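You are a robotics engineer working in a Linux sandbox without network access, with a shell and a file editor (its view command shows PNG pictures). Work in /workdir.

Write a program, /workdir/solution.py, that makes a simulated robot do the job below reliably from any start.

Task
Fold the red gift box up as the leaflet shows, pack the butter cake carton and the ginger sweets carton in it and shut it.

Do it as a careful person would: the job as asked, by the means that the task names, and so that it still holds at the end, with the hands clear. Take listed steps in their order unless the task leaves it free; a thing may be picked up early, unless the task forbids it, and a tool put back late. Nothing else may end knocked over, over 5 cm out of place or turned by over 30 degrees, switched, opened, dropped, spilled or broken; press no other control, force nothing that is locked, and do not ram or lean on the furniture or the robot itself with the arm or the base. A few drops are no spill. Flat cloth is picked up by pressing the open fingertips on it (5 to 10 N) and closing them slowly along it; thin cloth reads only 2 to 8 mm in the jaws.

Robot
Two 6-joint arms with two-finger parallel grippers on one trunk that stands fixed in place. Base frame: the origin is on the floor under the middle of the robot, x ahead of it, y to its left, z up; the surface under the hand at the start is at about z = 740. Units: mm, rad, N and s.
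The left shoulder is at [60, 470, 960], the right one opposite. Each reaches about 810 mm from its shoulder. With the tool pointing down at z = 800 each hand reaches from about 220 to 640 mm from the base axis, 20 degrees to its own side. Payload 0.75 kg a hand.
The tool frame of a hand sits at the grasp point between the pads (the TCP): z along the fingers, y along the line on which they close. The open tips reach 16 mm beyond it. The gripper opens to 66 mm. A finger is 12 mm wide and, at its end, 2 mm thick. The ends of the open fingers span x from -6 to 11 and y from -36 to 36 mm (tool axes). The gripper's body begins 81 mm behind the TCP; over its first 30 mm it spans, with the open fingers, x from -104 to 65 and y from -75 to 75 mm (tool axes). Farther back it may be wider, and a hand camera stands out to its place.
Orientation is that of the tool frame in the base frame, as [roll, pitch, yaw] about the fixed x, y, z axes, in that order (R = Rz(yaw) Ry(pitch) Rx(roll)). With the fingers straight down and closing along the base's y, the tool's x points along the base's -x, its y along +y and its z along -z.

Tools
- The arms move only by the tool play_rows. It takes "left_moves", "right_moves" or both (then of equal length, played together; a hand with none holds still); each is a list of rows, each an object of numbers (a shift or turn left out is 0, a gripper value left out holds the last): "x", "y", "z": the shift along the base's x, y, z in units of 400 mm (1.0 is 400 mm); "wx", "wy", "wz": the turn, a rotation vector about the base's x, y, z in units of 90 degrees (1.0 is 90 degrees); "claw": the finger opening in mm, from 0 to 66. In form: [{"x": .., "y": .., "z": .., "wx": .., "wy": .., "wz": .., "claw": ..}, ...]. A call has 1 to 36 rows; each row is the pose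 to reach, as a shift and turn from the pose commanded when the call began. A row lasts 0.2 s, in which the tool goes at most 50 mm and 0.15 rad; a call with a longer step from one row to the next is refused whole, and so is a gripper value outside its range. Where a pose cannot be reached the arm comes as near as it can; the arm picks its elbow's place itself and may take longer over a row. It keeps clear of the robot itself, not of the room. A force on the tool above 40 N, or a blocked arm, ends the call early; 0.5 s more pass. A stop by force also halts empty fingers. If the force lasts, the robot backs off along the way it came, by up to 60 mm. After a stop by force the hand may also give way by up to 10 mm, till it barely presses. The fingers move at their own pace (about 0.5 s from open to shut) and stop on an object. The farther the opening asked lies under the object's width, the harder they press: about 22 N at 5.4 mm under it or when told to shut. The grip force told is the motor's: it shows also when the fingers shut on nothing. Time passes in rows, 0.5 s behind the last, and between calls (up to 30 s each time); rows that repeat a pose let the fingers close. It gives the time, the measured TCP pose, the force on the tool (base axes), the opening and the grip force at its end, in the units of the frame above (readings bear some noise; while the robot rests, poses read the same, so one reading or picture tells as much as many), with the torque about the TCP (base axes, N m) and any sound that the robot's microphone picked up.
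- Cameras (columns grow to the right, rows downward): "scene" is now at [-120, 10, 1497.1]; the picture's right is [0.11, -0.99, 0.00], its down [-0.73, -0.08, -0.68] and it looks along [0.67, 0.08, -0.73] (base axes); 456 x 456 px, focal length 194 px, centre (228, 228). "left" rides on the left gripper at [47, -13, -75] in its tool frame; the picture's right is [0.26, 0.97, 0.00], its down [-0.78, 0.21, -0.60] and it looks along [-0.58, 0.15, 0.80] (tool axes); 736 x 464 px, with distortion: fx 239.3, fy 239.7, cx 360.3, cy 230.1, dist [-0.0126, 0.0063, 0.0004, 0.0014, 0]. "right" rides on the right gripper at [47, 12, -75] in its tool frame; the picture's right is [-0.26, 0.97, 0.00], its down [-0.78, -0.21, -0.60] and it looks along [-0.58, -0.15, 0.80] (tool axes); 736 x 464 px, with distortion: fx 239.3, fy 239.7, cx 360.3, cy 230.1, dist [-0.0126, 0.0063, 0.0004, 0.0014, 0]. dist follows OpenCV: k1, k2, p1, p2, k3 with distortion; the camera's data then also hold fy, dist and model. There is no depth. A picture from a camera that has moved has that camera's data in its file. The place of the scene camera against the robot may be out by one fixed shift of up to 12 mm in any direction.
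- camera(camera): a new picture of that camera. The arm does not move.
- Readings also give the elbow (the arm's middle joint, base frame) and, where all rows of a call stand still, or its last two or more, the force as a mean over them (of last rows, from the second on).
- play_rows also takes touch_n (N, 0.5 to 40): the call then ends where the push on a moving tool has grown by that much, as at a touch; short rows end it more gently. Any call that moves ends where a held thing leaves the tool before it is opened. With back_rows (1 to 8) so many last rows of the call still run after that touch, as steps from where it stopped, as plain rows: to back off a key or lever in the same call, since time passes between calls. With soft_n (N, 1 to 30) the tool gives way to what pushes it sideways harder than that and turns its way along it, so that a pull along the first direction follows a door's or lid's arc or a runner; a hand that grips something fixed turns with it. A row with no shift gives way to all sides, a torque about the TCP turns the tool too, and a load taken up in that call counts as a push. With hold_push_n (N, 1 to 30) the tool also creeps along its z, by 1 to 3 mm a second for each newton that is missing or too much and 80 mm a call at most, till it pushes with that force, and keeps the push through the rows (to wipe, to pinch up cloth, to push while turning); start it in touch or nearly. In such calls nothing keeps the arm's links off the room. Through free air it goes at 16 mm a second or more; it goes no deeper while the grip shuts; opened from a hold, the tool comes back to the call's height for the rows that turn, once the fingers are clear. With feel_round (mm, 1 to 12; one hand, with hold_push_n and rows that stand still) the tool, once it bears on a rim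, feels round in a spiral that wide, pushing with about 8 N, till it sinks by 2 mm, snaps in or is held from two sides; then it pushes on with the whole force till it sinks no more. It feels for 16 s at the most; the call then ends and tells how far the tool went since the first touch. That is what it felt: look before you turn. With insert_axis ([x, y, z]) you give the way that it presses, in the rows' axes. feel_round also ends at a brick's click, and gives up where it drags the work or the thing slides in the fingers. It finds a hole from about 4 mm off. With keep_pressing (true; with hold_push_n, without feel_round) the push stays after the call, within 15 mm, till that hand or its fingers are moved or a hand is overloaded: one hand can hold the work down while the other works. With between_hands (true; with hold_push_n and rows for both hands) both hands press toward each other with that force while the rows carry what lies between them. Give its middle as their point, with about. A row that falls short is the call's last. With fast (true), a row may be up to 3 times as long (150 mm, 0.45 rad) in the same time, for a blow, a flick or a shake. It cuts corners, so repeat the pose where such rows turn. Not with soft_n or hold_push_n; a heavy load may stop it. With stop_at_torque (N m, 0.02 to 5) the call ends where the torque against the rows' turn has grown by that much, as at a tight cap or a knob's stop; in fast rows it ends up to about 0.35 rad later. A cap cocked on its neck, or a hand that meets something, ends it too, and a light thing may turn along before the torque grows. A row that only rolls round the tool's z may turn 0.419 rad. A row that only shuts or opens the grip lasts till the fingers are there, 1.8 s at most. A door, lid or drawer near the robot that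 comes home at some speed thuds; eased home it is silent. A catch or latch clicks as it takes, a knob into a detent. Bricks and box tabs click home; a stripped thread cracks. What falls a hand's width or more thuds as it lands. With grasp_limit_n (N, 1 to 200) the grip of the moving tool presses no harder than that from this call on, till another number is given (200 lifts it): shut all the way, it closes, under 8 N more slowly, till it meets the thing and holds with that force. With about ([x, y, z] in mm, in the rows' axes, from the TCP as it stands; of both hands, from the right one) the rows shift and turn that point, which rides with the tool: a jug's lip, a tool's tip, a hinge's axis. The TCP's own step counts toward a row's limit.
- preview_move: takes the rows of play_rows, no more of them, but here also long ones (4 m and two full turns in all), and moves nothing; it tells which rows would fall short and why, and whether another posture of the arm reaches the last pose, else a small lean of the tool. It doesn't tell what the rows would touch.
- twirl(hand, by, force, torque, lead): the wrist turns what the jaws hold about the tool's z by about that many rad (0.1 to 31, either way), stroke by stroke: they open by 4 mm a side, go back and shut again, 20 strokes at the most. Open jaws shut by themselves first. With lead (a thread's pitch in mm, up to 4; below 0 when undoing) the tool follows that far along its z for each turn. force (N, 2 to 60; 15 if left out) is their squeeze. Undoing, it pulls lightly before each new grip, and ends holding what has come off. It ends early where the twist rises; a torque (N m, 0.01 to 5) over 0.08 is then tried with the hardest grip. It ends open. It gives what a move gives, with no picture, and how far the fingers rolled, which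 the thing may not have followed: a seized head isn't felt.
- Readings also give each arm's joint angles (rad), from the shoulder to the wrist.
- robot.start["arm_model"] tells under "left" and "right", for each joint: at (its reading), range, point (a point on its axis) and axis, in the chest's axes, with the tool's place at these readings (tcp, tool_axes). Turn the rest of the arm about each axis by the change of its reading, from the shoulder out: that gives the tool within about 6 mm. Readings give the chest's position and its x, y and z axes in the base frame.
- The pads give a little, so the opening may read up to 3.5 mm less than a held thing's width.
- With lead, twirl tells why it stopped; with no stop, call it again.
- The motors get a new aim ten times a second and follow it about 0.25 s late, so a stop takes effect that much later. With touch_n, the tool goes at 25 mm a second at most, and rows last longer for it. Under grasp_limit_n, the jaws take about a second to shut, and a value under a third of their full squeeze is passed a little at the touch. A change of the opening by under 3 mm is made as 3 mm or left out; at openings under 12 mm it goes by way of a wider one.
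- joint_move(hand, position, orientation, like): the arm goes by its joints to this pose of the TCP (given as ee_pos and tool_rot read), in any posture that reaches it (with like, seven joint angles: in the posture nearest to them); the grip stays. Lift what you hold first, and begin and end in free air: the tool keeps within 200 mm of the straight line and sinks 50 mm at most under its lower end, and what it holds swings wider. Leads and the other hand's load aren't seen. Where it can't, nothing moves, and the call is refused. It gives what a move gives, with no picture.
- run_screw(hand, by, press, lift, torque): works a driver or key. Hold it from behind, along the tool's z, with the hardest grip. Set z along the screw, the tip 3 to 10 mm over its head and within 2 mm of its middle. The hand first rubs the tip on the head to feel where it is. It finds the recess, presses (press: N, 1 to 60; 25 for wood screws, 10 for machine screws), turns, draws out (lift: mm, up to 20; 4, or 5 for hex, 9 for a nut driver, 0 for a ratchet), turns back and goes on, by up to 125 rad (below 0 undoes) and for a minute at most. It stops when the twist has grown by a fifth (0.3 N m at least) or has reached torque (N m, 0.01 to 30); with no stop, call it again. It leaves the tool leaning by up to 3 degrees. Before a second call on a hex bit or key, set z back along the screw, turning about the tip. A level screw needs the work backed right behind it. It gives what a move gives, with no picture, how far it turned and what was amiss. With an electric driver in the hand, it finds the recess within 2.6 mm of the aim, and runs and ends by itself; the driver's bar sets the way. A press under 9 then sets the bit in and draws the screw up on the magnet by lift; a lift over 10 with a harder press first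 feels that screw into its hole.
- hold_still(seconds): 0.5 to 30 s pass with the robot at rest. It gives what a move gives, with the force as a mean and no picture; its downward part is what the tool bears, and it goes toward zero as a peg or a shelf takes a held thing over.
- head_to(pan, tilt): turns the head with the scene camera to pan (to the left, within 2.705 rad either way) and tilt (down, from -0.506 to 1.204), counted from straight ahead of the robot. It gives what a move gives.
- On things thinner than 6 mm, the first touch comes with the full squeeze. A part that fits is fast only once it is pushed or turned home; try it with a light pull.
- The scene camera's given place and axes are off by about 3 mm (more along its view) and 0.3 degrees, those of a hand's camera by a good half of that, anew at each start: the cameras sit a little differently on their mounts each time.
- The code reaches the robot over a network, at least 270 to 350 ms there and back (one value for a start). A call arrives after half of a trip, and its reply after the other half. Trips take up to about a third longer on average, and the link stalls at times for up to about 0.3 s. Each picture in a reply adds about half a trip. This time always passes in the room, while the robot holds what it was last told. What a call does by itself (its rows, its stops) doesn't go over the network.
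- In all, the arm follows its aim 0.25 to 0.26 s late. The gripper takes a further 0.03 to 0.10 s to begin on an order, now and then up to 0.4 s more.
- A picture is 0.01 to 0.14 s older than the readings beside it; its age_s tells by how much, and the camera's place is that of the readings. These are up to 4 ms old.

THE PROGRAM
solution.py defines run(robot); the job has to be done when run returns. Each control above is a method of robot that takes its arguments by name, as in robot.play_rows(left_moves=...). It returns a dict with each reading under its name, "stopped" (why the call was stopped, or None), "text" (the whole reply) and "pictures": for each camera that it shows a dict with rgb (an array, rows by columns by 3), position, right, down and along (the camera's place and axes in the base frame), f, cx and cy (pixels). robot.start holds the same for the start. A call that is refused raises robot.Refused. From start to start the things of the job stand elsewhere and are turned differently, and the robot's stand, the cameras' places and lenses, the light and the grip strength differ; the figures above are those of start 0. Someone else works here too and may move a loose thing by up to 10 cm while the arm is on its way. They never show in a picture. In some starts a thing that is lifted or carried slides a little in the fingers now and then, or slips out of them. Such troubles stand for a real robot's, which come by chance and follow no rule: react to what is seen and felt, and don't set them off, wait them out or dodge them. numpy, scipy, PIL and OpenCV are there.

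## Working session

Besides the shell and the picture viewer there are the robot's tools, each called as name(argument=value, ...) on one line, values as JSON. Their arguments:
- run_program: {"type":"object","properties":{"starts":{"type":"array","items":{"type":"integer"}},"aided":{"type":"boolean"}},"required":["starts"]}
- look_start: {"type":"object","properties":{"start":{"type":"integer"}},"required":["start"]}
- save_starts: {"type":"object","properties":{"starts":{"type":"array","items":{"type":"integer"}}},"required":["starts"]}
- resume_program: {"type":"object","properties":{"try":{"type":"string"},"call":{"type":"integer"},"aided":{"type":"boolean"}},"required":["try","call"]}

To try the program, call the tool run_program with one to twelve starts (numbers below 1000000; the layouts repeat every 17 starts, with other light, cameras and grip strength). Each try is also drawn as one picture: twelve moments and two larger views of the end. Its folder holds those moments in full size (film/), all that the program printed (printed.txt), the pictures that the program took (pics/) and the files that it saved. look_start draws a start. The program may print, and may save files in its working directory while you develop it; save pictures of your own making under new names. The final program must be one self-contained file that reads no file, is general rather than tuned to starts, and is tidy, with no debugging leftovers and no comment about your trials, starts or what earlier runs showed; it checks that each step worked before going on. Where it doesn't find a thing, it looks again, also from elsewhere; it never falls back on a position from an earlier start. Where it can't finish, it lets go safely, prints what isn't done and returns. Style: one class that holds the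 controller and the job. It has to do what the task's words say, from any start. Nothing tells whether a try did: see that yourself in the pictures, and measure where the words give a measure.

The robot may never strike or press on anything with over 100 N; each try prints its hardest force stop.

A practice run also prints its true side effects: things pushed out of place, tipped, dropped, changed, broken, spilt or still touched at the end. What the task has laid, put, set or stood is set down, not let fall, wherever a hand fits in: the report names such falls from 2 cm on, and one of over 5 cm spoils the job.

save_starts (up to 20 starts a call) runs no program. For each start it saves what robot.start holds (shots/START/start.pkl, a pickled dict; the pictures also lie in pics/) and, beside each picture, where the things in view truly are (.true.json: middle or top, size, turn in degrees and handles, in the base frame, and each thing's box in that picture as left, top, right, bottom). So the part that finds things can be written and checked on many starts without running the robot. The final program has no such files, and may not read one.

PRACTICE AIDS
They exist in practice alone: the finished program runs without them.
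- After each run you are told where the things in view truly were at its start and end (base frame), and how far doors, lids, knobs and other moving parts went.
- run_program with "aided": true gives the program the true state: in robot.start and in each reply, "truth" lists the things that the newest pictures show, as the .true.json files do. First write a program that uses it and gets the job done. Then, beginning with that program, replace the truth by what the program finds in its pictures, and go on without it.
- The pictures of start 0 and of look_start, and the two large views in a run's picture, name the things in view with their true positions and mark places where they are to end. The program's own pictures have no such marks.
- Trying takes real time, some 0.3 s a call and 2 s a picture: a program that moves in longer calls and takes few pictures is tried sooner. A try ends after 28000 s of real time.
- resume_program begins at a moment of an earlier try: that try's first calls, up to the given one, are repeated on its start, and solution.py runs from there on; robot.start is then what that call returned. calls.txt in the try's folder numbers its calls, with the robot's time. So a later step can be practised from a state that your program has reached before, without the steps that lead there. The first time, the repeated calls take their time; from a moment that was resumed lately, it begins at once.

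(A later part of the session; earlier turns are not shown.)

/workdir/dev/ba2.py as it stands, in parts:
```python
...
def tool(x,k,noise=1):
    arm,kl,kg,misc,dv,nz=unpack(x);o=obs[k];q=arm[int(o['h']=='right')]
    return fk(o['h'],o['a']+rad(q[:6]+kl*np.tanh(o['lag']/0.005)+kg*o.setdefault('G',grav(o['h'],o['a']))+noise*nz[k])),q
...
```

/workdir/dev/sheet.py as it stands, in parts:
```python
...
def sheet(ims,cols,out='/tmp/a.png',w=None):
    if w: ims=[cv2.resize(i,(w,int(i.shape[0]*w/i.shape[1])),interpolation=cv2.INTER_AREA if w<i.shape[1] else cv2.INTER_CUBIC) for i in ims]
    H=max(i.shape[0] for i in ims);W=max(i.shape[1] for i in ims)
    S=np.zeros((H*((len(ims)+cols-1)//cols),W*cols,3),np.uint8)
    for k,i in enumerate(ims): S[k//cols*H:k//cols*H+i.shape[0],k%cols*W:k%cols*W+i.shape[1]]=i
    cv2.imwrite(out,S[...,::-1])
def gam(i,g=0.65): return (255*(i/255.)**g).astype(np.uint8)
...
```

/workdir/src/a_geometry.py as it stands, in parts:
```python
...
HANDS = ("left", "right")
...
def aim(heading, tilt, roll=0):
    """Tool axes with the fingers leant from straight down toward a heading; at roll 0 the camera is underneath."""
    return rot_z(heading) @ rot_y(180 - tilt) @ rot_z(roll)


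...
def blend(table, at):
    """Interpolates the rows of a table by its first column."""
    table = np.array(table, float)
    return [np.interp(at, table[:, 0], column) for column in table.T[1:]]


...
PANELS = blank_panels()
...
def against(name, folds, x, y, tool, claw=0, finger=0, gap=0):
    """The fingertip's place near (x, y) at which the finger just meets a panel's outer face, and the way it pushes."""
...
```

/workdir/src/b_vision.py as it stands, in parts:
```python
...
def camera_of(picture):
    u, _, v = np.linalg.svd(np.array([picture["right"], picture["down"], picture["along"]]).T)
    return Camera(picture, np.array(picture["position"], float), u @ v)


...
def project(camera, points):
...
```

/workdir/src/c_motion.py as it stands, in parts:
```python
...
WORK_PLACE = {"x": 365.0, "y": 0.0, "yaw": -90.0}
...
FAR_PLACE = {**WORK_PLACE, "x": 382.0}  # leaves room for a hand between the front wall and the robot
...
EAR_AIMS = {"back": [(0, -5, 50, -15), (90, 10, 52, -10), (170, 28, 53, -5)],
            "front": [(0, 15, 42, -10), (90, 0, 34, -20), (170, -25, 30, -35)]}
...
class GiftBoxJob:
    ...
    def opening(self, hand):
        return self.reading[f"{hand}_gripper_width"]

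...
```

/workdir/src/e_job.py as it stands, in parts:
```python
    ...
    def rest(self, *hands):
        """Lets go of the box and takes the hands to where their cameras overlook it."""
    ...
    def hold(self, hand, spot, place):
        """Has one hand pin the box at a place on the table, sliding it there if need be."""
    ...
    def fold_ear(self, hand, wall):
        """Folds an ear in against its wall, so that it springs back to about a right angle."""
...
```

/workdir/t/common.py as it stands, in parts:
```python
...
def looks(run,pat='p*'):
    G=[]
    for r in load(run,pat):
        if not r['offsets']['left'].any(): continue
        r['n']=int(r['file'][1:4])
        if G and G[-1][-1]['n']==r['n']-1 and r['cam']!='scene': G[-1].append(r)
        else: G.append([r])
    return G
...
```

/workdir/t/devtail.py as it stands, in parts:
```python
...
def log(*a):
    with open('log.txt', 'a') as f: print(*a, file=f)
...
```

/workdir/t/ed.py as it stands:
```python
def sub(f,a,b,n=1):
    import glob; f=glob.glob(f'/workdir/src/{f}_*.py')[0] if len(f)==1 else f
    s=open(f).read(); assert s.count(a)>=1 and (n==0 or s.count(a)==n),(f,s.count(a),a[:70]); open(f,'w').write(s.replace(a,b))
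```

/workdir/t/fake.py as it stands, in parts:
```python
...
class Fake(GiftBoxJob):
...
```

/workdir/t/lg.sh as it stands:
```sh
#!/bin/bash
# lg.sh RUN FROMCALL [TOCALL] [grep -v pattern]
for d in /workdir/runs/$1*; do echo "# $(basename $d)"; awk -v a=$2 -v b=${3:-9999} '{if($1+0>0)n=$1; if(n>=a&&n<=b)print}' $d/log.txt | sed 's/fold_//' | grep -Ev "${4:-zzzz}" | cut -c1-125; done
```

```bash
cd /workdir; t/lg.sh 069_start0 108 300 "flick L"; for s in 1 14; do t/lg.sh 069_start$s/ 100 300 "flick L| wall L" | grep -E "==|LOOK|!!|FAIL|#" ; tail -4 runs/069_start$s/log.txt | cut -c1-120; done
```

```text
# 069_start0
109 wall L -112,62,43 e-2,0,1 F2,0,5 c2 | B=75 lbe=6 x=291 y=-2
110 slide L -111,69,42 e1,0,0 F0,-12,6 c2 | B=77 lbe=1 x=349 y=-8 yaw=-107
111 wall L -107,27,34 e1,1,4 F-1,10,-3 c3 | B=141 lbe=-22 rbe=-7 x=338 y=-3 yaw=-111
112 wall L -111,65,40 e-1,0,-2 F-2,-10,5 c30 | B=70 lbe=4 rbe=-1 x=340 y=-1
113 wall L -181,48,108 e-1,-1,-5 F0,12,-6 c30 | 
== back 122 219 B=70 lbe=4 x=339 yaw=-111
128 !! play_rows ["right hand out of reach, approached as far as the arm can: row 6 (row 6: the arm would meet the robot's bo
129 slide R -54,-49,4 e2,-12,1 F-14,-9,16 c56 | B=64 x=385 y=4 yaw=-109
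130 hold R -48,-37,27 e7,-1,6 F-1,-1,-6 c56 | x=388
== flick left front ear 144 256 B=64 lfe=31 lbe=4 x=388 y=4 yaw=-108
150 wall L -159,-98,26 e-1,0,1 F0,-5,5 c40 | 
151 wall L -104,-99,17 e0,-1,1 F-4,-5,5 c16 | lfe=38
152 wall L -103,-98,16 e0,0,0 F-5,-6,6 c2 | lfe=48
156 wall L -110,-60,45 e0,1,2 F0,-7,7 c2 | F=76 lfe=5 x=391 y=2
157 slide L -105,-68,45 e-1,0,2 F3,6,-8 c2 | lfe=2 x=380 y=-10 yaw=-92
158 wall L -106,-25,35 e2,1,4 F-3,-9,9 c3 | F=141 lfe=-22 rfe=-7 x=388 y=-5 yaw=-90
159 wall L -110,-67,41 e-1,-2,-1 F2,6,-10 c30 | F=75 lfe=4 rfe=-1 y=-2 yaw=-88
160 wall L -181,-51,113 e-1,-1,1 F4,7,-8 c30 | 
== front 168 309 F=75 B=64 lfe=4 lbe=4 x=387 yaw=-88
181 ear L -123,-100,9 e1,0,1 F-5,-3,5 c0 | 
182 ear L -51,-56,19 e1,-6,-2 F-9,-5,4 c0 | F=57 lfe=172
183 ear L -169,-25,88 e-1,0,-1 F5,7,-5 c0 | F=59 lfe=90
187 LOOK off {'F': 11, 'lfe': -70}
== ear 187 342 F=59 B=64 lfe=90 lbe=4 x=387 yaw=-88
188 slide R -42,8,5 e-4,9,2 F11,15,11 c46 | x=376 y=-8
189 hold R -41,-3,13 e-2,-3,-8 F9,6,-6 c46 | x=372 y=-6
197 ear L -130,109,5 e-6,9,6 F-14,-10,15 c0 | 
198 ear L -53,57,21 e-2,2,-1 F-7,-6,5 c0 | B=56 lbe=168
199 ear L -167,29,93 e0,-2,-1 F5,7,-7 c0 | lbe=86
== ear 203 371 F=59 B=56 lfe=90 lbe=86 x=372 y=-5 yaw=-89
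219 !! play_rows ['stopped in row 7 (right hand): the force on the tool passed its limit at 46 N (the readings are from after
219 ear R -151,116,6 e-29,10,17 F-9,-10,11 c0 | 
FAIL a move was stopped: stopped in row 7 (right hand): the force on the tool passed its limit at 46 N (the readings are from
# calls.txt
# film
# film.png
# l043.pkl
# l049.pkl
# l052.pkl
# l057.pkl
# l063.pkl
# l069.pkl
# l076.pkl
# l081.pkl
# l085.pkl
# l094.pkl
# l120.pkl
# l125.pkl
# l131.pkl
# l136.pkl
# l139.pkl
# l148.pkl
# l171.pkl
# l177.pkl
# l181.pkl
# l191.pkl
# l195.pkl
# l198.pkl
# log.txt
# p004_scene.pkl
# p005_scene.pkl
# p006_left.pkl
# p009_left.pkl
# p011_left.pkl
# p013_left.pkl
# p018_left.pkl
# p021_left.pkl
# p023_right.pkl
# p026_right.pkl
# p028_right.pkl
# p030_right.pkl
# p035_right.pkl
# p038_right.pkl
# p040_scene.pkl
# p043_scene.pkl
# p044_right.pkl
# p049_scene.pkl
# p050_right.pkl
# p052_scene.pkl
# p053_right.pkl
# p057_scene.pkl
# p063_scene.pkl
# p069_scene.pkl
# p076_scene.pkl
# p077_left.pkl
# p078_right.pkl
# p081_scene.pkl
# p082_left.pkl
# p085_scene.pkl
# p086_left.pkl
# p094_scene.pkl
# p095_left.pkl
# p120_scene.pkl
# p121_left.pkl
# p122_right.pkl
# p125_scene.pkl
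# p126_left.pkl
# p131_scene.pkl
# p132_left.pkl
# p136_scene.pkl
# p137_left.pkl
# p139_scene.pkl
# p140_left.pkl
# p148_scene.pkl
# p149_left.pkl
# p171_scene.pkl
# p172_left.pkl
# p173_right.pkl
# p177_scene.pkl
# p178_left.pkl
# p181_scene.pkl
# p182_left.pkl
# p191_scene.pkl
# p192_left.pkl
# p195_scene.pkl
# p196_left.pkl
# p198_scene.pkl
# p199_left.pkl
# pics
# printed.txt
# s001.st
# s002.st
# s008.st
# s010.st
# s012.st
# s017.st
# s020.st
# s022.st
# s025.st
# s027.st
# s029.st
# s034.st
# s037.st
# s039.st
# s040.st
# s042.st
# s044.st
# s045.st
# s046.st
# s047.st
# s048.st
# s050.st
# s051.st
# s053.st
# s054.st
# s056.st
# s057.st
# s058.st
# s059.st
# s060.st
# s061.st
# s062.st
# s063.st
# s064.st
# s065.st
# s066.st
# s067.st
# s068.st
# s069.st
# s070.st
# s072.st
# s073.st
# s075.st
# s078.st
# s080.st
# s082.st
# s083.st
# s084.st
# s086.st
# s087.st
# s088.st
# s089.st
# s090.st
# s091.st
# s092.st
# s093.st
# s095.st
# s102.st
# s103.st
# s104.st
# s105.st
# s106.st
# s108.st
# s109.st
# s110.st
# s111.st
# s112.st
# s113.st
# s119.st
# s122.st
# s124.st
# s126.st
# s127.st
# s128.st
# s129.st
# s130.st
# s132.st
# s133.st
# s134.st
# s135.st
# s137.st
# s138.st
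# s140.st
# s141.st
# s142.st
# s143.st
# s144.st
# s145.st
# s146.st
# s147.st
# s149.st
# s154.st
# s155.st
# s156.st
# s157.st
# s158.st
# s160.st
# s161.st
# s162.st
# s163.st
# s164.st
# s165.st
# s170.st
# s173.st
# s176.st
# s178.st
# s179.st
# s180.st
# s182.st
# s185.st
# s186.st
# s187.st
# s188.st
# s190.st
# s192.st
# s193.st
# s194.st
# s196.st
# s197.st
# s199.st
# s201.st
# solution.py
197 pin R -39,7,4 e-1,2,1 F-12,-7,24 c45 | y=-2
202 !! play_rows ['stopped in row 7 (left hand): the force on the tool passed its limit at 40 N (the readings are from a
202 fold_ear L -141,109,6 e-18,9,9 F1,1,0 c0 | 
FAIL a move was stopped: stopped in row 7 (left hand): the force on the tool passed its limit at 40 N (the readings are 
# calls.txt
# film
# film.png
# l043.pkl
# l049.pkl
# l052.pkl
# l056.pkl
# l063.pkl
# l069.pkl
# l076.pkl
# l081.pkl
# l085.pkl
# l094.pkl
# l120.pkl
# l125.pkl
# l131.pkl
# l134.pkl
# l143.pkl
# l166.pkl
# l172.pkl
# l176.pkl
# l186.pkl
# l190.pkl
# l193.pkl
# l202.pkl
# l211.pkl
# l215.pkl
# log.txt
# p004_scene.pkl
# p005_scene.pkl
# p006_left.pkl
# p009_left.pkl
# p011_left.pkl
# p013_left.pkl
# p018_left.pkl
# p021_left.pkl
# p023_right.pkl
# p026_right.pkl
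# p028_right.pkl
# p030_right.pkl
# p035_right.pkl
# p038_right.pkl
# p040_scene.pkl
# p043_scene.pkl
# p044_left.pkl
# p049_scene.pkl
# p050_left.pkl
# p052_scene.pkl
# p053_left.pkl
# p056_scene.pkl
# p063_scene.pkl
# p069_scene.pkl
# p076_scene.pkl
# p077_left.pkl
# p078_right.pkl
# p081_scene.pkl
# p082_left.pkl
# p085_scene.pkl
# p086_left.pkl
# p094_scene.pkl
# p095_left.pkl
# p120_scene.pkl
# p121_left.pkl
# p122_right.pkl
# p125_scene.pkl
# p126_left.pkl
# p131_scene.pkl
# p132_left.pkl
# p134_scene.pkl
# p135_left.pkl
# p143_scene.pkl
# p144_left.pkl
# p166_scene.pkl
# p167_left.pkl
# p168_right.pkl
# p172_scene.pkl
# p173_left.pkl
# p176_scene.pkl
# p177_left.pkl
# p186_scene.pkl
# p187_left.pkl
# p190_scene.pkl
# p191_left.pkl
# p193_scene.pkl
# p194_left.pkl
# p202_scene.pkl
# p203_left.pkl
# p211_scene.pkl
# p212_right.pkl
# p215_scene.pkl
# p216_right.pkl
# pics
# printed.txt
# s001.st
# s002.st
# s008.st
# s010.st
# s012.st
# s017.st
# s020.st
# s022.st
# s025.st
# s027.st
# s029.st
# s034.st
# s037.st
# s039.st
# s040.st
# s042.st
# s044.st
# s045.st
# s046.st
# s047.st
# s048.st
# s050.st
# s051.st
# s053.st
# s055.st
# s056.st
# s057.st
# s058.st
# s059.st
# s060.st
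# s061.st
# s062.st
# s063.st
# s064.st
# s065.st
# s066.st
# s067.st
# s068.st
# s069.st
# s070.st
# s072.st
# s073.st
# s075.st
# s078.st
# s080.st
# s082.st
# s083.st
# s084.st
# s086.st
# s087.st
# s088.st
# s089.st
# s090.st
# s091.st
# s092.st
# s093.st
# s095.st
# s102.st
# s103.st
# s104.st
# s105.st
# s106.st
# s108.st
# s109.st
# s110.st
# s111.st
# s112.st
# s113.st
# s119.st
# s122.st
# s124.st
# s126.st
# s127.st
# s128.st
# s129.st
# s130.st
# s132.st
# s133.st
# s135.st
# s136.st
# s137.st
# s138.st
# s139.st
# s140.st
# s141.st
# s142.st
# s144.st
# s149.st
# s150.st
# s151.st
# s152.st
# s153.st
# s155.st
# s156.st
# s157.st
# s158.st
# s159.st
# s160.st
# s165.st
# s168.st
# s171.st
# s173.st
# s174.st
# s175.st
# s177.st
# s180.st
# s181.st
# s182.st
# s183.st
# s185.st
# s187.st
# s188.st
# s189.st
# s191.st
# s192.st
# s194.st
# s196.st
# s197.st
# s198.st
# s199.st
# s201.st
# s203.st
# s204.st
# s207.st
# s210.st
# s212.st
# s213.st
# s214.st
# s216.st
# s218.st
# solution.py
== ear 203 370 F=62 B=54 lfe=90 lbe=86 x=368 y=-3 yaw=-88
219 !! play_rows ['stopped in row 6 (right hand): the force on the tool passed its limit at 43 N (the readings are from 
219 fold_ear R -161,102,7 e-39,-4,19 F-1,-3,1 c0 | 
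FAIL a move was stopped: stopped in row 6 (right hand): the force on the tool passed its limit at 43 N (the readings areawk: fatal: cannot open file `/workdir/runs/069_start1/calls.txt/log.txt' for reading: Not a directory
awk: fatal: cannot open file `/workdir/runs/069_start1/film/log.txt' for reading: No such file or directory
awk: fatal: cannot open file `/workdir/runs/069_start1/film.png/log.txt' for reading: Not a directory
awk: fatal: cannot open file `/workdir/runs/069_start1/l043.pkl/log.txt' for reading: Not a directory
awk: fatal: cannot open file `/workdir/runs/069_start1/l049.pkl/log.txt' for reading: Not a directory
awk: fatal: cannot open file `/workdir/runs/069_start1/l052.pkl/log.txt' for reading: Not a directory
awk: fatal: cannot open file `/workdir/runs/069_start1/l057.pkl/log.txt' for reading: Not a directory
awk: fatal: cannot open file `/workdir/runs/069_start1/l063.pkl/log.txt' for reading: Not a directory
awk: fatal: cannot open file `/workdir/runs/069_start1/l069.pkl/log.txt' for reading: Not a directory
awk: fatal: cannot open file `/workdir/runs/069_start1/l076.pkl/log.txt' for reading: Not a directory
awk: fatal: cannot open file `/workdir/runs/069_start1/l081.pkl/log.txt' for reading: Not a directory
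awk: fatal: cannot open file `/workdir/runs/069_start1/l085.pkl/log.txt' for reading: Not a directory
awk: fatal: cannot open file `/workdir/runs/069_start1/l094.pkl/log.txt' for reading: Not a directory
awk: fatal: cannot open file `/workdir/runs/069_start1/l120.pkl/log.txt' for reading: Not a directory
awk: fatal: cannot open file `/workdir/runs/069_start1/l125.pkl/log.txt' for reading: Not a directory
awk: fatal: cannot open file `/workdir/runs/069_start1/l131.pkl/log.txt' for reading: Not a directory
awk: fatal: cannot open file `/workdir/runs/069_start1/l136.pkl/log.txt' for reading: Not a directory
awk: fatal: cannot open file `/workdir/runs/069_start1/l139.pkl/log.txt' for reading: Not a directory
awk: fatal: cannot open file `/workdir/runs/069_start1/l148.pkl/log.txt' for reading: Not a directory
awk: fatal: cannot open file `/workdir/runs/069_start1/l171.pkl/log.txt' for reading: Not a directory
awk: fatal: cannot open file `/workdir/runs/069_start1/l177.pkl/log.txt' for reading: Not a directory
awk: fatal: cannot open file `/workdir/runs/069_start1/l181.pkl/log.txt' for reading: Not a directory
awk: fatal: cannot open file `/workdir/runs/069_start1/l191.pkl/log.txt' for reading: Not a directory
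awk: fatal: cannot open file `/workdir/runs/069_start1/l195.pkl/log.txt' for reading: Not a directory
awk: fatal: cannot open file `/workdir/runs/069_start1/l198.pkl/log.txt' for reading: Not a directory
awk: fatal: cannot open file `/workdir/runs/069_start1/log.txt/log.txt' for reading: Not a directory
awk: fatal: cannot open file `/workdir/runs/069_start1/p004_scene.pkl/log.txt' for reading: Not a directory
awk: fatal: cannot open file `/workdir/runs/069_start1/p005_scene.pkl/log.txt' for reading: Not a directory
awk: fatal: cannot open file `/workdir/runs/069_start1/p006_left.pkl/log.txt' for reading: Not a directory
awk: fatal: cannot open file `/workdir/runs/069_start1/p009_left.pkl/log.txt' for reading: Not a directory
awk: fatal: cannot open file `/workdir/runs/069_start1/p011_left.pkl/log.txt' for reading: Not a directory
awk: fatal: cannot open file `/workdir/runs/069_start1/p013_left.pkl/log.txt' for reading: Not a directory
awk: fatal: cannot open file `/workdir/runs/069_start1/p018_left.pkl/log.txt' for reading: Not a directory
awk: fatal: cannot open file `/workdir/runs/069_start1/p021_left.pkl/log.txt' for reading: Not a directory
awk: fatal: cannot open file `/workdir/runs/069_start1/p023_right.pkl/log.txt' for reading: Not a directory
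awk: fatal: cannot open file `/workdir/runs/069_start1/p026_right.pkl/log.txt' for reading: Not a directory
awk: fatal: cannot open file `/workdir/runs/069_start1/p028_right.pkl/log.txt' for reading: Not a directory
awk: fatal: cannot open file `/workdir/runs/069_start1/p030_right.pkl/log.txt' for reading: Not a directory
awk: fatal: cannot open file `/workdir/runs/069_start1/p035_right.pkl/log.txt' for reading: Not a directory
awk: fatal: cannot open file `/workdir/runs/069_start1/p038_right.pkl/log.txt' for reading: Not a directory
awk: fatal: cannot open file `/workdir/runs/069_start1/p040_scene.pkl/log.txt' for reading: Not a directory
awk: fatal: cannot open file `/workdir/runs/069_start1/p043_scene.pkl/log.txt' for reading: Not a directory
awk: fatal: cannot open file `/workdir/runs/069_start1/p044_right.pkl/log.txt' for reading: Not a directory
awk: fatal: cannot open file `/workdir/runs/069_start1/p049_scene.pkl/log.txt' for reading: Not a directory
awk: fatal: cannot open file `/workdir/runs/069_start1/p050_right.pkl/log.txt' for reading: Not a directory
awk: fatal: cannot open file `/workdir/runs/069_start1/p052_scene.pkl/log.txt' for reading: Not a directory
awk: fatal: cannot open file `/workdir/runs/069_start1/p053_right.pkl/log.txt' for reading: Not a directory
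awk: fatal: cannot open file `/workdir/runs/069_start1/p057_scene.pkl/log.txt' for reading: Not a directory
awk: fatal: cannot open file `/workdir/runs/069_start1/p063_scene.pkl/log.txt' for reading: Not a directory
awk: fatal: cannot open file `/workdir/runs/069_start1/p069_scene.pkl/log.txt' for reading: Not a directory
awk: fatal: cannot open file `/workdir/runs/069_start1/p076_scene.pkl/log.txt' for reading: Not a directory
awk: fatal: cannot open file `/workdir/runs/069_start1/p077_left.pkl/log.txt' for reading: Not a directory
awk: fatal: cannot open file `/workdir/runs/069_start1/p078_right.pkl/log.txt' for reading: Not a directory
awk: fatal: cannot open file `/workdir/runs/069_start1/p081_scene.pkl/log.txt' for reading: Not a directory
awk: fatal: cannot open file `/workdir/runs/069_start1/p082_left.pkl/log.txt' for reading: Not a directory
awk: fatal: cannot open file `/workdir/runs/069_start1/p085_scene.pkl/log.txt' for reading: Not a directory
awk: fatal: cannot open file `/workdir/runs/069_start1/p086_left.pkl/log.txt' for reading: Not a directory
awk: fatal: cannot open file `/workdir/runs/069_start1/p094_scene.pkl/log.txt' for reading: Not a directory
awk: fatal: cannot open file `/workdir/runs/069_start1/p095_left.pkl/log.txt' for reading: Not a directory
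awk: fatal: cannot open file `/workdir/runs/069_start1/p120_scene.pkl/log.txt' for reading: Not a directory
awk: fatal: cannot open file `/workdir/runs/069_start1/p121_left.pkl/log.txt' for reading: Not a directory
awk: fatal: cannot open file `/workdir/runs/069_start1/p122_right.pkl/log.txt' for reading: Not a directory
awk: fatal: cannot open file `/workdir/runs/069_start1/p125_scene.pkl/log.txt' for reading: Not a directory
awk: fatal: cannot open file `/workdir/runs/069_start1/p126_left.pkl/log.txt' for reading: Not a directory
awk: fatal: cannot open file `/workdir/runs/069_start1/p131_scene.pkl/log.txt' for reading: Not a directory
awk: fatal: cannot open file `/workdir/runs/069_start1/p132_left.pkl/log.txt' for reading: Not a directory
awk: fatal: cannot open file `/workdir/runs/069_start1/p136_scene.pkl/log.txt' for reading: Not a directory
awk: fatal: cannot open file `/workdir/runs/069_start1/p137_left.pkl/log.txt' for reading: Not a directory
awk: fatal: cannot open file `/workdir/runs/069_start1/p139_scene.pkl/log.txt' for reading: Not a directory
awk: fatal: cannot open file `/workdir/runs/069_start1/p140_left.pkl/log.txt' for reading: Not a directory
awk: fatal: cannot open file `/workdir/runs/069_start1/p148_scene.pkl/log.txt' for reading: Not a directory
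awk: fatal: cannot open file `/workdir/runs/069_start1/p149_left.pkl/log.txt' for reading: Not a directory
awk: fatal: cannot open file `/workdir/runs/069_start1/p171_scene.pkl/log.txt' for reading: Not a directory
awk: fatal: cannot open file `/workdir/runs/069_start1/p172_left.pkl/log.txt' for reading: Not a directory
awk: fatal: cannot open file `/workdir/runs/069_start1/p173_right.pkl/log.txt' for reading: Not a directory
awk: fatal: cannot open file `/workdir/runs/069_start1/p177_scene.pkl/log.txt' for reading: Not a directory
awk: fatal: cannot open file `/workdir/runs/069_start1/p178_left.pkl/log.txt' for reading: Not a directory
awk: fatal: cannot open file `/workdir/runs/069_start1/p181_scene.pkl/log.txt' for reading: Not a directory
awk: fatal: cannot open file `/workdir/runs/069_start1/p182_left.pkl/log.txt' for reading: Not a directory
awk: fatal: cannot open file `/workdir/runs/069_start1/p191_scene.pkl/log.txt' for reading: Not a directory
awk: fatal: cannot open file `/workdir/runs/069_start1/p192_left.pkl/log.txt' for reading: Not a directory
awk: fatal: cannot open file `/workdir/runs/069_start1/p195_scene.pkl/log.txt' for reading: Not a directory
awk: fatal: cannot open file `/workdir/runs/069_start1/p196_left.pkl/log.txt' for reading: Not a directory
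awk: fatal: cannot open file `/workdir/runs/069_start1/p198_scene.pkl/log.txt' for reading: Not a directory
awk: fatal: cannot open file `/workdir/runs/069_start1/p199_left.pkl/log.txt' for reading: Not a directory
awk: fatal: cannot open file `/workdir/runs/069_start1/pics/log.txt' for reading: No such file or directory
awk: fatal: cannot open file `/workdir/runs/069_start1/printed.txt/log.txt' for reading: Not a directory
awk: fatal: cannot open file `/workdir/runs/069_start1/s001.st/log.txt' for reading: Not a directory
awk: fatal: cannot open file `/workdir/runs/069_start1/s002.st/log.txt' for reading: Not a directory
awk: fatal: cannot open file `/workdir/runs/069_start1/s008.st/log.txt' for reading: Not a directory
awk: fatal: cannot open file `/workdir/runs/069_start1/s010.st/log.txt' for reading: Not a directory
awk: fatal: cannot open file `/workdir/runs/069_start1/s012.st/log.txt' for reading: Not a directory
awk: fatal: cannot open file `/workdir/runs/069_start1/s017.st/log.txt' for reading: Not a directory
awk: fatal: cannot open file `/workdir/runs/069_start1/s020.st/log.txt' for reading: Not a directory
awk: fatal: cannot open file `/workdir/runs/069_start1/s022.st/log.txt' for reading: Not a directory
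awk: fatal: cannot open file `/workdir/runs/069_start1/s025.st/log.txt' for reading: Not a directory
awk: fatal: cannot open file `/workdir/runs/069_start1/s027.st/log.txt' for reading: Not a directory
awk: fatal: cannot open file `/workdir/runs/069_start1/s029.st/log.txt' for reading: Not a directory
awk: fatal: cannot open file `/workdir/runs/069_start1/s034.st/log.txt' for reading: Not a directory
awk: fatal: cannot open file `/workdir/runs/069_start1/s037.st/log.txt' for reading: Not a directory
awk: fatal: cannot open file `/workdir/runs/069_start1/s039.st/log.txt' for reading: Not a directory
awk: fatal: cannot open file `/workdir/runs/069_start1/s040.st/log.txt' for reading: Not a directory
awk: fatal: cannot open file `/workdir/runs/069_start1/s042.st/log.txt' for reading: Not a directory
awk: fatal: cannot open file `/workdir/runs/069_start1/s044.st/log.txt' for reading: Not a directory
awk: fatal: cannot open file `/workdir/runs/069_start1/s045.st/log.txt' for reading: Not a directory
< truncated lines 106-326 >
...ing: Not a directory
awk: fatal: cannot open file `/workdir/runs/069_start14/s055.st/log.txt' for reading: Not a directory
awk: fatal: cannot open file `/workdir/runs/069_start14/s056.st/log.txt' for reading: Not a directory
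awk: fatal: cannot open file `/workdir/runs/069_start14/s057.st/log.txt' for reading: Not a directory
awk: fatal: cannot open file `/workdir/runs/069_start14/s058.st/log.txt' for reading: Not a directory
awk: fatal: cannot open file `/workdir/runs/069_start14/s059.st/log.txt' for reading: Not a directory
awk: fatal: cannot open file `/workdir/runs/069_start14/s060.st/log.txt' for reading: Not a directory
awk: fatal: cannot open file `/workdir/runs/069_start14/s061.st/log.txt' for reading: Not a directory
awk: fatal: cannot open file `/workdir/runs/069_start14/s062.st/log.txt' for reading: Not a directory
awk: fatal: cannot open file `/workdir/runs/069_start14/s063.st/log.txt' for reading: Not a directory
awk: fatal: cannot open file `/workdir/runs/069_start14/s064.st/log.txt' for reading: Not a directory
awk: fatal: cannot open file `/workdir/runs/069_start14/s065.st/log.txt' for reading: Not a directory
awk: fatal: cannot open file `/workdir/runs/069_start14/s066.st/log.txt' for reading: Not a directory
awk: fatal: cannot open file `/workdir/runs/069_start14/s067.st/log.txt' for reading: Not a directory
awk: fatal: cannot open file `/workdir/runs/069_start14/s068.st/log.txt' for reading: Not a directory
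awk: fatal: cannot open file `/workdir/runs/069_start14/s069.st/log.txt' for reading: Not a directory
awk: fatal: cannot open file `/workdir/runs/069_start14/s070.st/log.txt' for reading: Not a directory
awk: fatal: cannot open file `/workdir/runs/069_start14/s072.st/log.txt' for reading: Not a directory
awk: fatal: cannot open file `/workdir/runs/069_start14/s073.st/log.txt' for reading: Not a directory
awk: fatal: cannot open file `/workdir/runs/069_start14/s075.st/log.txt' for reading: Not a directory
awk: fatal: cannot open file `/workdir/runs/069_start14/s078.st/log.txt' for reading: Not a directory
awk: fatal: cannot open file `/workdir/runs/069_start14/s080.st/log.txt' for reading: Not a directory
awk: fatal: cannot open file `/workdir/runs/069_start14/s082.st/log.txt' for reading: Not a directory
awk: fatal: cannot open file `/workdir/runs/069_start14/s083.st/log.txt' for reading: Not a directory
awk: fatal: cannot open file `/workdir/runs/069_start14/s084.st/log.txt' for reading: Not a directory
awk: fatal: cannot open file `/workdir/runs/069_start14/s086.st/log.txt' for reading: Not a directory
awk: fatal: cannot open file `/workdir/runs/069_start14/s087.st/log.txt' for reading: Not a directory
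awk: fatal: cannot open file `/workdir/runs/069_start14/s088.st/log.txt' for reading: Not a directory
awk: fatal: cannot open file `/workdir/runs/069_start14/s089.st/log.txt' for reading: Not a directory
awk: fatal: cannot open file `/workdir/runs/069_start14/s090.st/log.txt' for reading: Not a directory
awk: fatal: cannot open file `/workdir/runs/069_start14/s091.st/log.txt' for reading: Not a directory
awk: fatal: cannot open file `/workdir/runs/069_start14/s092.st/log.txt' for reading: Not a directory
awk: fatal: cannot open file `/workdir/runs/069_start14/s093.st/log.txt' for reading: Not a directory
awk: fatal: cannot open file `/workdir/runs/069_start14/s095.st/log.txt' for reading: Not a directory
awk: fatal: cannot open file `/workdir/runs/069_start14/s102.st/log.txt' for reading: Not a directory
awk: fatal: cannot open file `/workdir/runs/069_start14/s103.st/log.txt' for reading: Not a directory
awk: fatal: cannot open file `/workdir/runs/069_start14/s104.st/log.txt' for reading: Not a directory
awk: fatal: cannot open file `/workdir/runs/069_start14/s105.st/log.txt' for reading: Not a directory
awk: fatal: cannot open file `/workdir/runs/069_start14/s106.st/log.txt' for reading: Not a directory
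awk: fatal: cannot open file `/workdir/runs/069_start14/s108.st/log.txt' for reading: Not a directory
awk: fatal: cannot open file `/workdir/runs/069_start14/s109.st/log.txt' for reading: Not a directory
awk: fatal: cannot open file `/workdir/runs/069_start14/s110.st/log.txt' for reading: Not a directory
awk: fatal: cannot open file `/workdir/runs/069_start14/s111.st/log.txt' for reading: Not a directory
awk: fatal: cannot open file `/workdir/runs/069_start14/s112.st/log.txt' for reading: Not a directory
awk: fatal: cannot open file `/workdir/runs/069_start14/s113.st/log.txt' for reading: Not a directory
awk: fatal: cannot open file `/workdir/runs/069_start14/s119.st/log.txt' for reading: Not a directory
awk: fatal: cannot open file `/workdir/runs/069_start14/s122.st/log.txt' for reading: Not a directory
awk: fatal: cannot open file `/workdir/runs/069_start14/s124.st/log.txt' for reading: Not a directory
awk: fatal: cannot open file `/workdir/runs/069_start14/s126.st/log.txt' for reading: Not a directory
awk: fatal: cannot open file `/workdir/runs/069_start14/s127.st/log.txt' for reading: Not a directory
awk: fatal: cannot open file `/workdir/runs/069_start14/s128.st/log.txt' for reading: Not a directory
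awk: fatal: cannot open file `/workdir/runs/069_start14/s129.st/log.txt' for reading: Not a directory
awk: fatal: cannot open file `/workdir/runs/069_start14/s130.st/log.txt' for reading: Not a directory
awk: fatal: cannot open file `/workdir/runs/069_start14/s132.st/log.txt' for reading: Not a directory
awk: fatal: cannot open file `/workdir/runs/069_start14/s133.st/log.txt' for reading: Not a directory
awk: fatal: cannot open file `/workdir/runs/069_start14/s135.st/log.txt' for reading: Not a directory
awk: fatal: cannot open file `/workdir/runs/069_start14/s136.st/log.txt' for reading: Not a directory
awk: fatal: cannot open file `/workdir/runs/069_start14/s137.st/log.txt' for reading: Not a directory
awk: fatal: cannot open file `/workdir/runs/069_start14/s138.st/log.txt' for reading: Not a directory
awk: fatal: cannot open file `/workdir/runs/069_start14/s139.st/log.txt' for reading: Not a directory
awk: fatal: cannot open file `/workdir/runs/069_start14/s140.st/log.txt' for reading: Not a directory
awk: fatal: cannot open file `/workdir/runs/069_start14/s141.st/log.txt' for reading: Not a directory
awk: fatal: cannot open file `/workdir/runs/069_start14/s142.st/log.txt' for reading: Not a directory
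awk: fatal: cannot open file `/workdir/runs/069_start14/s144.st/log.txt' for reading: Not a directory
awk: fatal: cannot open file `/workdir/runs/069_start14/s149.st/log.txt' for reading: Not a directory
awk: fatal: cannot open file `/workdir/runs/069_start14/s150.st/log.txt' for reading: Not a directory
awk: fatal: cannot open file `/workdir/runs/069_start14/s151.st/log.txt' for reading: Not a directory
awk: fatal: cannot open file `/workdir/runs/069_start14/s152.st/log.txt' for reading: Not a directory
awk: fatal: cannot open file `/workdir/runs/069_start14/s153.st/log.txt' for reading: Not a directory
awk: fatal: cannot open file `/workdir/runs/069_start14/s155.st/log.txt' for reading: Not a directory
awk: fatal: cannot open file `/workdir/runs/069_start14/s156.st/log.txt' for reading: Not a directory
awk: fatal: cannot open file `/workdir/runs/069_start14/s157.st/log.txt' for reading: Not a directory
awk: fatal: cannot open file `/workdir/runs/069_start14/s158.st/log.txt' for reading: Not a directory
awk: fatal: cannot open file `/workdir/runs/069_start14/s159.st/log.txt' for reading: Not a directory
awk: fatal: cannot open file `/workdir/runs/069_start14/s160.st/log.txt' for reading: Not a directory
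awk: fatal: cannot open file `/workdir/runs/069_start14/s165.st/log.txt' for reading: Not a directory
awk: fatal: cannot open file `/workdir/runs/069_start14/s168.st/log.txt' for reading: Not a directory
awk: fatal: cannot open file `/workdir/runs/069_start14/s171.st/log.txt' for reading: Not a directory
awk: fatal: cannot open file `/workdir/runs/069_start14/s173.st/log.txt' for reading: Not a directory
awk: fatal: cannot open file `/workdir/runs/069_start14/s174.st/log.txt' for reading: Not a directory
awk: fatal: cannot open file `/workdir/runs/069_start14/s175.st/log.txt' for reading: Not a directory
awk: fatal: cannot open file `/workdir/runs/069_start14/s177.st/log.txt' for reading: Not a directory
awk: fatal: cannot open file `/workdir/runs/069_start14/s180.st/log.txt' for reading: Not a directory
awk: fatal: cannot open file `/workdir/runs/069_start14/s181.st/log.txt' for reading: Not a directory
awk: fatal: cannot open file `/workdir/runs/069_start14/s182.st/log.txt' for reading: Not a directory
awk: fatal: cannot open file `/workdir/runs/069_start14/s183.st/log.txt' for reading: Not a directory
awk: fatal: cannot open file `/workdir/runs/069_start14/s185.st/log.txt' for reading: Not a directory
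awk: fatal: cannot open file `/workdir/runs/069_start14/s187.st/log.txt' for reading: Not a directory
awk: fatal: cannot open file `/workdir/runs/069_start14/s188.st/log.txt' for reading: Not a directory
awk: fatal: cannot open file `/workdir/runs/069_start14/s189.st/log.txt' for reading: Not a directory
awk: fatal: cannot open file `/workdir/runs/069_start14/s191.st/log.txt' for reading: Not a directory
awk: fatal: cannot open file `/workdir/runs/069_start14/s192.st/log.txt' for reading: Not a directory
awk: fatal: cannot open file `/workdir/runs/069_start14/s194.st/log.txt' for reading: Not a directory
awk: fatal: cannot open file `/workdir/runs/069_start14/s196.st/log.txt' for reading: Not a directory
awk: fatal: cannot open file `/workdir/runs/069_start14/s197.st/log.txt' for reading: Not a directory
awk: fatal: cannot open file `/workdir/runs/069_start14/s198.st/log.txt' for reading: Not a directory
awk: fatal: cannot open file `/workdir/runs/069_start14/s199.st/log.txt' for reading: Not a directory
awk: fatal: cannot open file `/workdir/runs/069_start14/s201.st/log.txt' for reading: Not a directory
awk: fatal: cannot open file `/workdir/runs/069_start14/s203.st/log.txt' for reading: Not a directory
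awk: fatal: cannot open file `/workdir/runs/069_start14/s204.st/log.txt' for reading: Not a directory
awk: fatal: cannot open file `/workdir/runs/069_start14/s207.st/log.txt' for reading: Not a directory
awk: fatal: cannot open file `/workdir/runs/069_start14/s210.st/log.txt' for reading: Not a directory
awk: fatal: cannot open file `/workdir/runs/069_start14/s212.st/log.txt' for reading: Not a directory
awk: fatal: cannot open file `/workdir/runs/069_start14/s213.st/log.txt' for reading: Not a directory
awk: fatal: cannot open file `/workdir/runs/069_start14/s214.st/log.txt' for reading: Not a directory
awk: fatal: cannot open file `/workdir/runs/069_start14/s216.st/log.txt' for reading: Not a directory
awk: fatal: cannot open file `/workdir/runs/069_start14/s218.st/log.txt' for reading: Not a directory
awk: fatal: cannot open file `/workdir/runs/069_start14/solution.py/log.txt' for reading: Not a directory
```

```bash
cd /workdir/t; cat > lg.sh <<'E'
#!/bin/bash
# lg.sh RUN FROMCALL [TOCALL] [grep -v pattern]
D=/workdir/runs/$1; [ -d $D ] || D=$(ls -d /workdir/runs/$1*)
for d in $D; do echo "# $(basename $d)"; awk -v a=$2 -v b=${3:-9999} '{if($1+0>0)n=$1; if(n>=a&&n<=b)print}' $d/log.txt | sed 's/fold_//' | grep -Ev "${4:-zzzz}" | cut -c1-125; done 2>&1 | head -${N:-100}
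E
cat > v.py <<'E'
# v.py RUN N [N..]: the look's pictures, plain
from common import *
run=sys.argv[1]; ims=[]
for g in looks(run):
    if any(g[0]['n']<=int(n)<=g[-1]['n'] for n in sys.argv[2:]):
        for r in g:
            im=gam(r['pic']['rgb'])
            if r['cam']=='scene':
                c=camera_of(r['pic']); im=cv2.resize(im,None,fx=5,fy=5,interpolation=cv2.INTER_CUBIC); x,y=(project(c,np.array([400,0,780]))*5).astype(int); im=im[y-232:y+232,x-368:x+368]
            ims.append(im)
sheet(ims,2)
E
cat ../dev/sheet.py | head -22; python3 v.py 069_start0 187 203 208
```

```text
import sys,glob,pickle,numpy as np,cv2
def sheet(ims,cols,out='/tmp/a.png',w=None):
    if w: ims=[cv2.resize(i,(w,int(i.shape[0]*w/i.shape[1])),interpolation=cv2.INTER_AREA if w<i.shape[1] else cv2.INTER_CUBIC) for i in ims]
    H=max(i.shape[0] for i in ims);W=max(i.shape[1] for i in ims)
    S=np.zeros((H*((len(ims)+cols-1)//cols),W*cols,3),np.uint8)
    for k,i in enumerate(ims): S[k//cols*H:k//cols*H+i.shape[0],k%cols*W:k%cols*W+i.shape[1]]=i
    cv2.imwrite(out,S[...,::-1])
def gam(i,g=0.65): return (255*(i/255.)**g).astype(np.uint8)
def load(run,pat='p*'):
    out=[]
    for f in sorted(glob.glob(glob.glob(f'/workdir/runs/{run}*')[0]+f'/{pat}.pkl')):
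        r=pickle.load(open(f,'rb')); r['file']=f.split('/')[-1][:-4]; r['cam']=list(r['pictures'])[0]; r['pic']=r['pictures'][r['cam']]; out.append(r)
    return out
if __name__=='__main__':
    ims=[]
    for r in load(sys.argv[1],sys.argv[2]):
        i=gam(r['pic']['rgb'])
        if r['cam']=='scene':
            p=r['pic']; v=np.array([370,0,780])-p['position']; z=v@p['along']; u=int(p['cx']+p['f']*(v@p['right'])/z); w=int(p['cy']+p['f']*(v@p['down'])/z); a=int(p['f']*300/z); b=int(a*464/736)
            i=cv2.resize(i[max(0,w-b):w+b,max(0,u-a):u+a],(736,464),interpolation=cv2.INTER_CUBIC)
        i=i.copy(); cv2.putText(i,r['file'],(5,28),0,1,(255,255,0),2); ims.append(i)
    sheet(ims,int(sys.argv[3]),w=int(sys.argv[4]))
```

View /tmp/a.png

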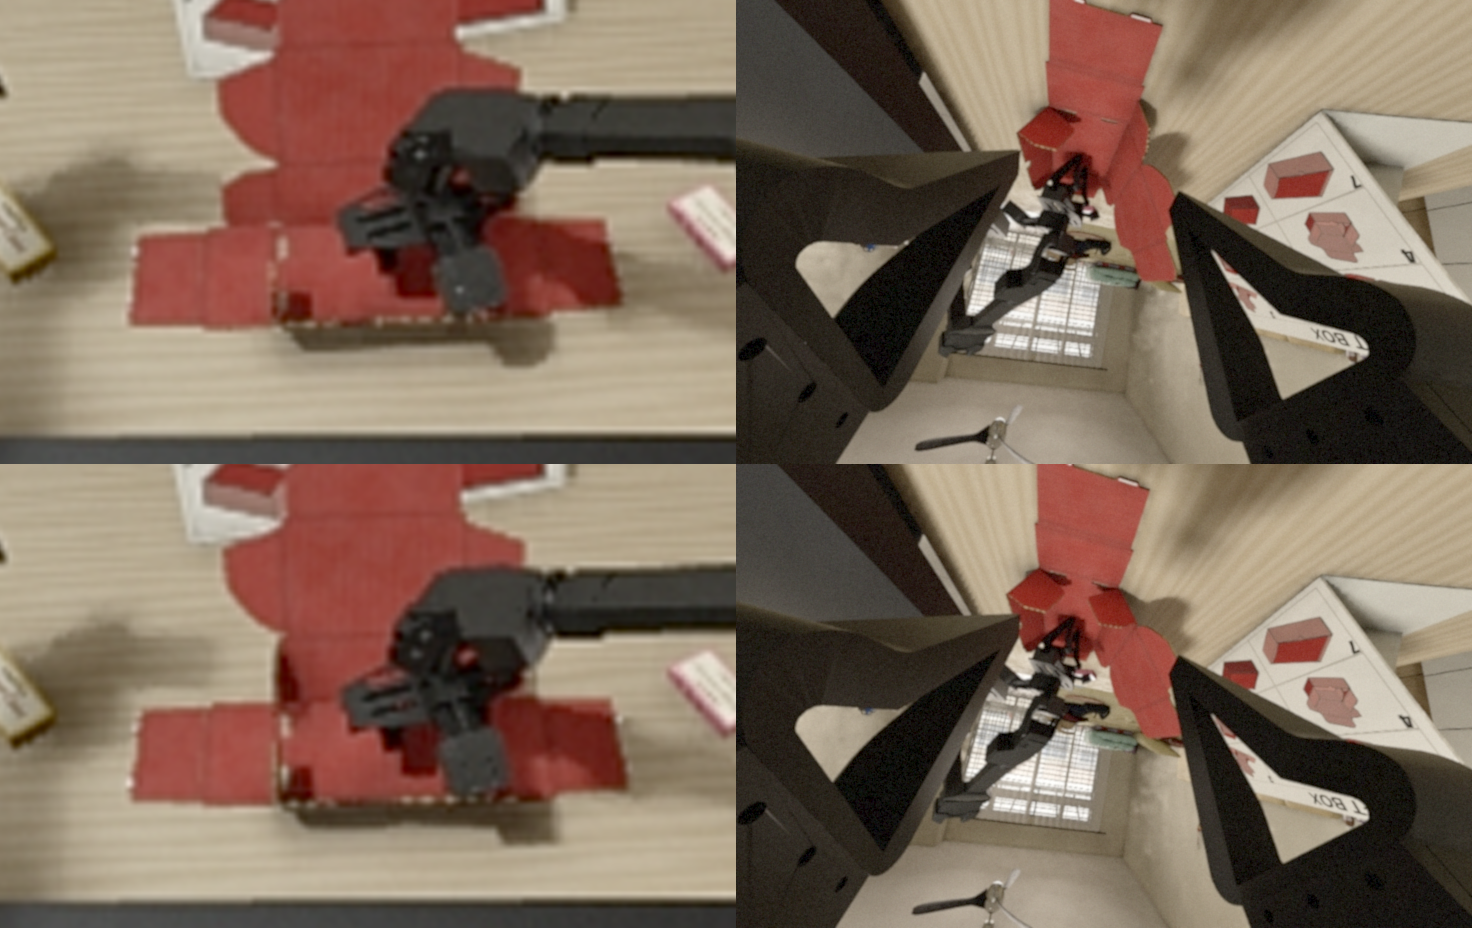

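```bash
cd /workdir/t; python3 - <<'E'
from ed import sub
sub('c','''x, y, heading, tilt and finger opening.
ON_SIDE_WALL, ON_BACK_WALL = (-125, 0, -110, 3, 56), (-45, 80, 73, 3, 56)
ON_FRONT_FLOOR, BETWEEN_EARS = (-55, -42, 73, 3, 56), (-38, 5, 73, 7, 46)''','''x, y, heading and tilt.
ON_SIDE_WALL, ON_BACK_WALL = (-125, 0, -110, 3), (-45, 80, 73, 3)
ON_FRONT_FLOOR, BETWEEN_EARS = (-55, -32, 73, 3), (-55, 0, 73, 5)''')
sub('e','x, y, heading, tilt, claw = spot','x, y, heading, tilt = spot')
sub('e','aim(heading, tilt, 180), claw, force','aim(heading, tilt, 180), force')
sub('e','''            return pose(point + shift, tool, force=push * way)
''','''            point += tool[:, 2] * max(9 - point[2], 0) / tool[2, 2]
            return pose(point + shift, tool, force=push * way)
''')
E
cat > f4.py <<'E'
from fake import *
for w in(54,64,75):
    print('#',w)
    j=Fake(); j.rest(*HANDS); j.box.update({'front':w,'back':w,'right front ear':88,'right back ear':88},**FAR_PLACE)
    j.hold('right',BETWEEN_EARS,FAR_PLACE); j.fold_ear('left','front'); j.box['left front ear']=88; j.rest('left'); j.hold('right',BETWEEN_EARS,WORK_PLACE); print('back'); j.fold_ear('left','back'); j.rest('left')
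    for wall in('front','back'):
        P=f'left {wall} ear'; print([against(P,{wall:w,P:a},-130,74*PANELS[wall].outward[1],aim(*blend(EAR_AIMS[wall],a)))[0].round().astype(int).tolist() for a in(-10,20,60,90,130,168)])
E
python3 f4.py
```

```text
# 54
fold_ear +12 l  go rail/platform=0
fold_ear +13 l  go rail/platform=0
back
fold_ear +12 l  go rail/leaflet=-7
fold_ear +13 l  go rail/left front ear=-1
[[-122, -108, -14], [-134, -69, 14], [-117, -42, 34], [-96, -34, 39], [-67, -40, 35], [-52, -57, 23]]
[[-123, 100, -9], [-133, 68, 15], [-115, 41, 34], [-95, 34, 39], [-67, 40, 35], [-51, 58, 22]]
# 64
fold_ear +12 l  go rail/platform=2
back
fold_ear +13 l  go rail/left front ear=2
[[-123, -101, -1], [-133, -66, 16], [-116, -36, 31], [-96, -28, 35], [-67, -34, 32], [-52, -54, 22]]
[[-125, 93, 3], [-133, 64, 17], [-114, 35, 31], [-95, 28, 35], [-67, 35, 32], [-51, 54, 22]]
# 75
back
fold_ear +13 l  go rail/left wing=1
[[-125, -91, 10], [-132, -60, 19], [-115, -31, 27], [-96, -22, 29], [-67, -29, 27], [-52, -50, 21]]
[[-126, 85, 12], [-131, 58, 19], [-114, 30, 27], [-95, 22, 29], [-67, 29, 27], [-52, 50, 21]]
```

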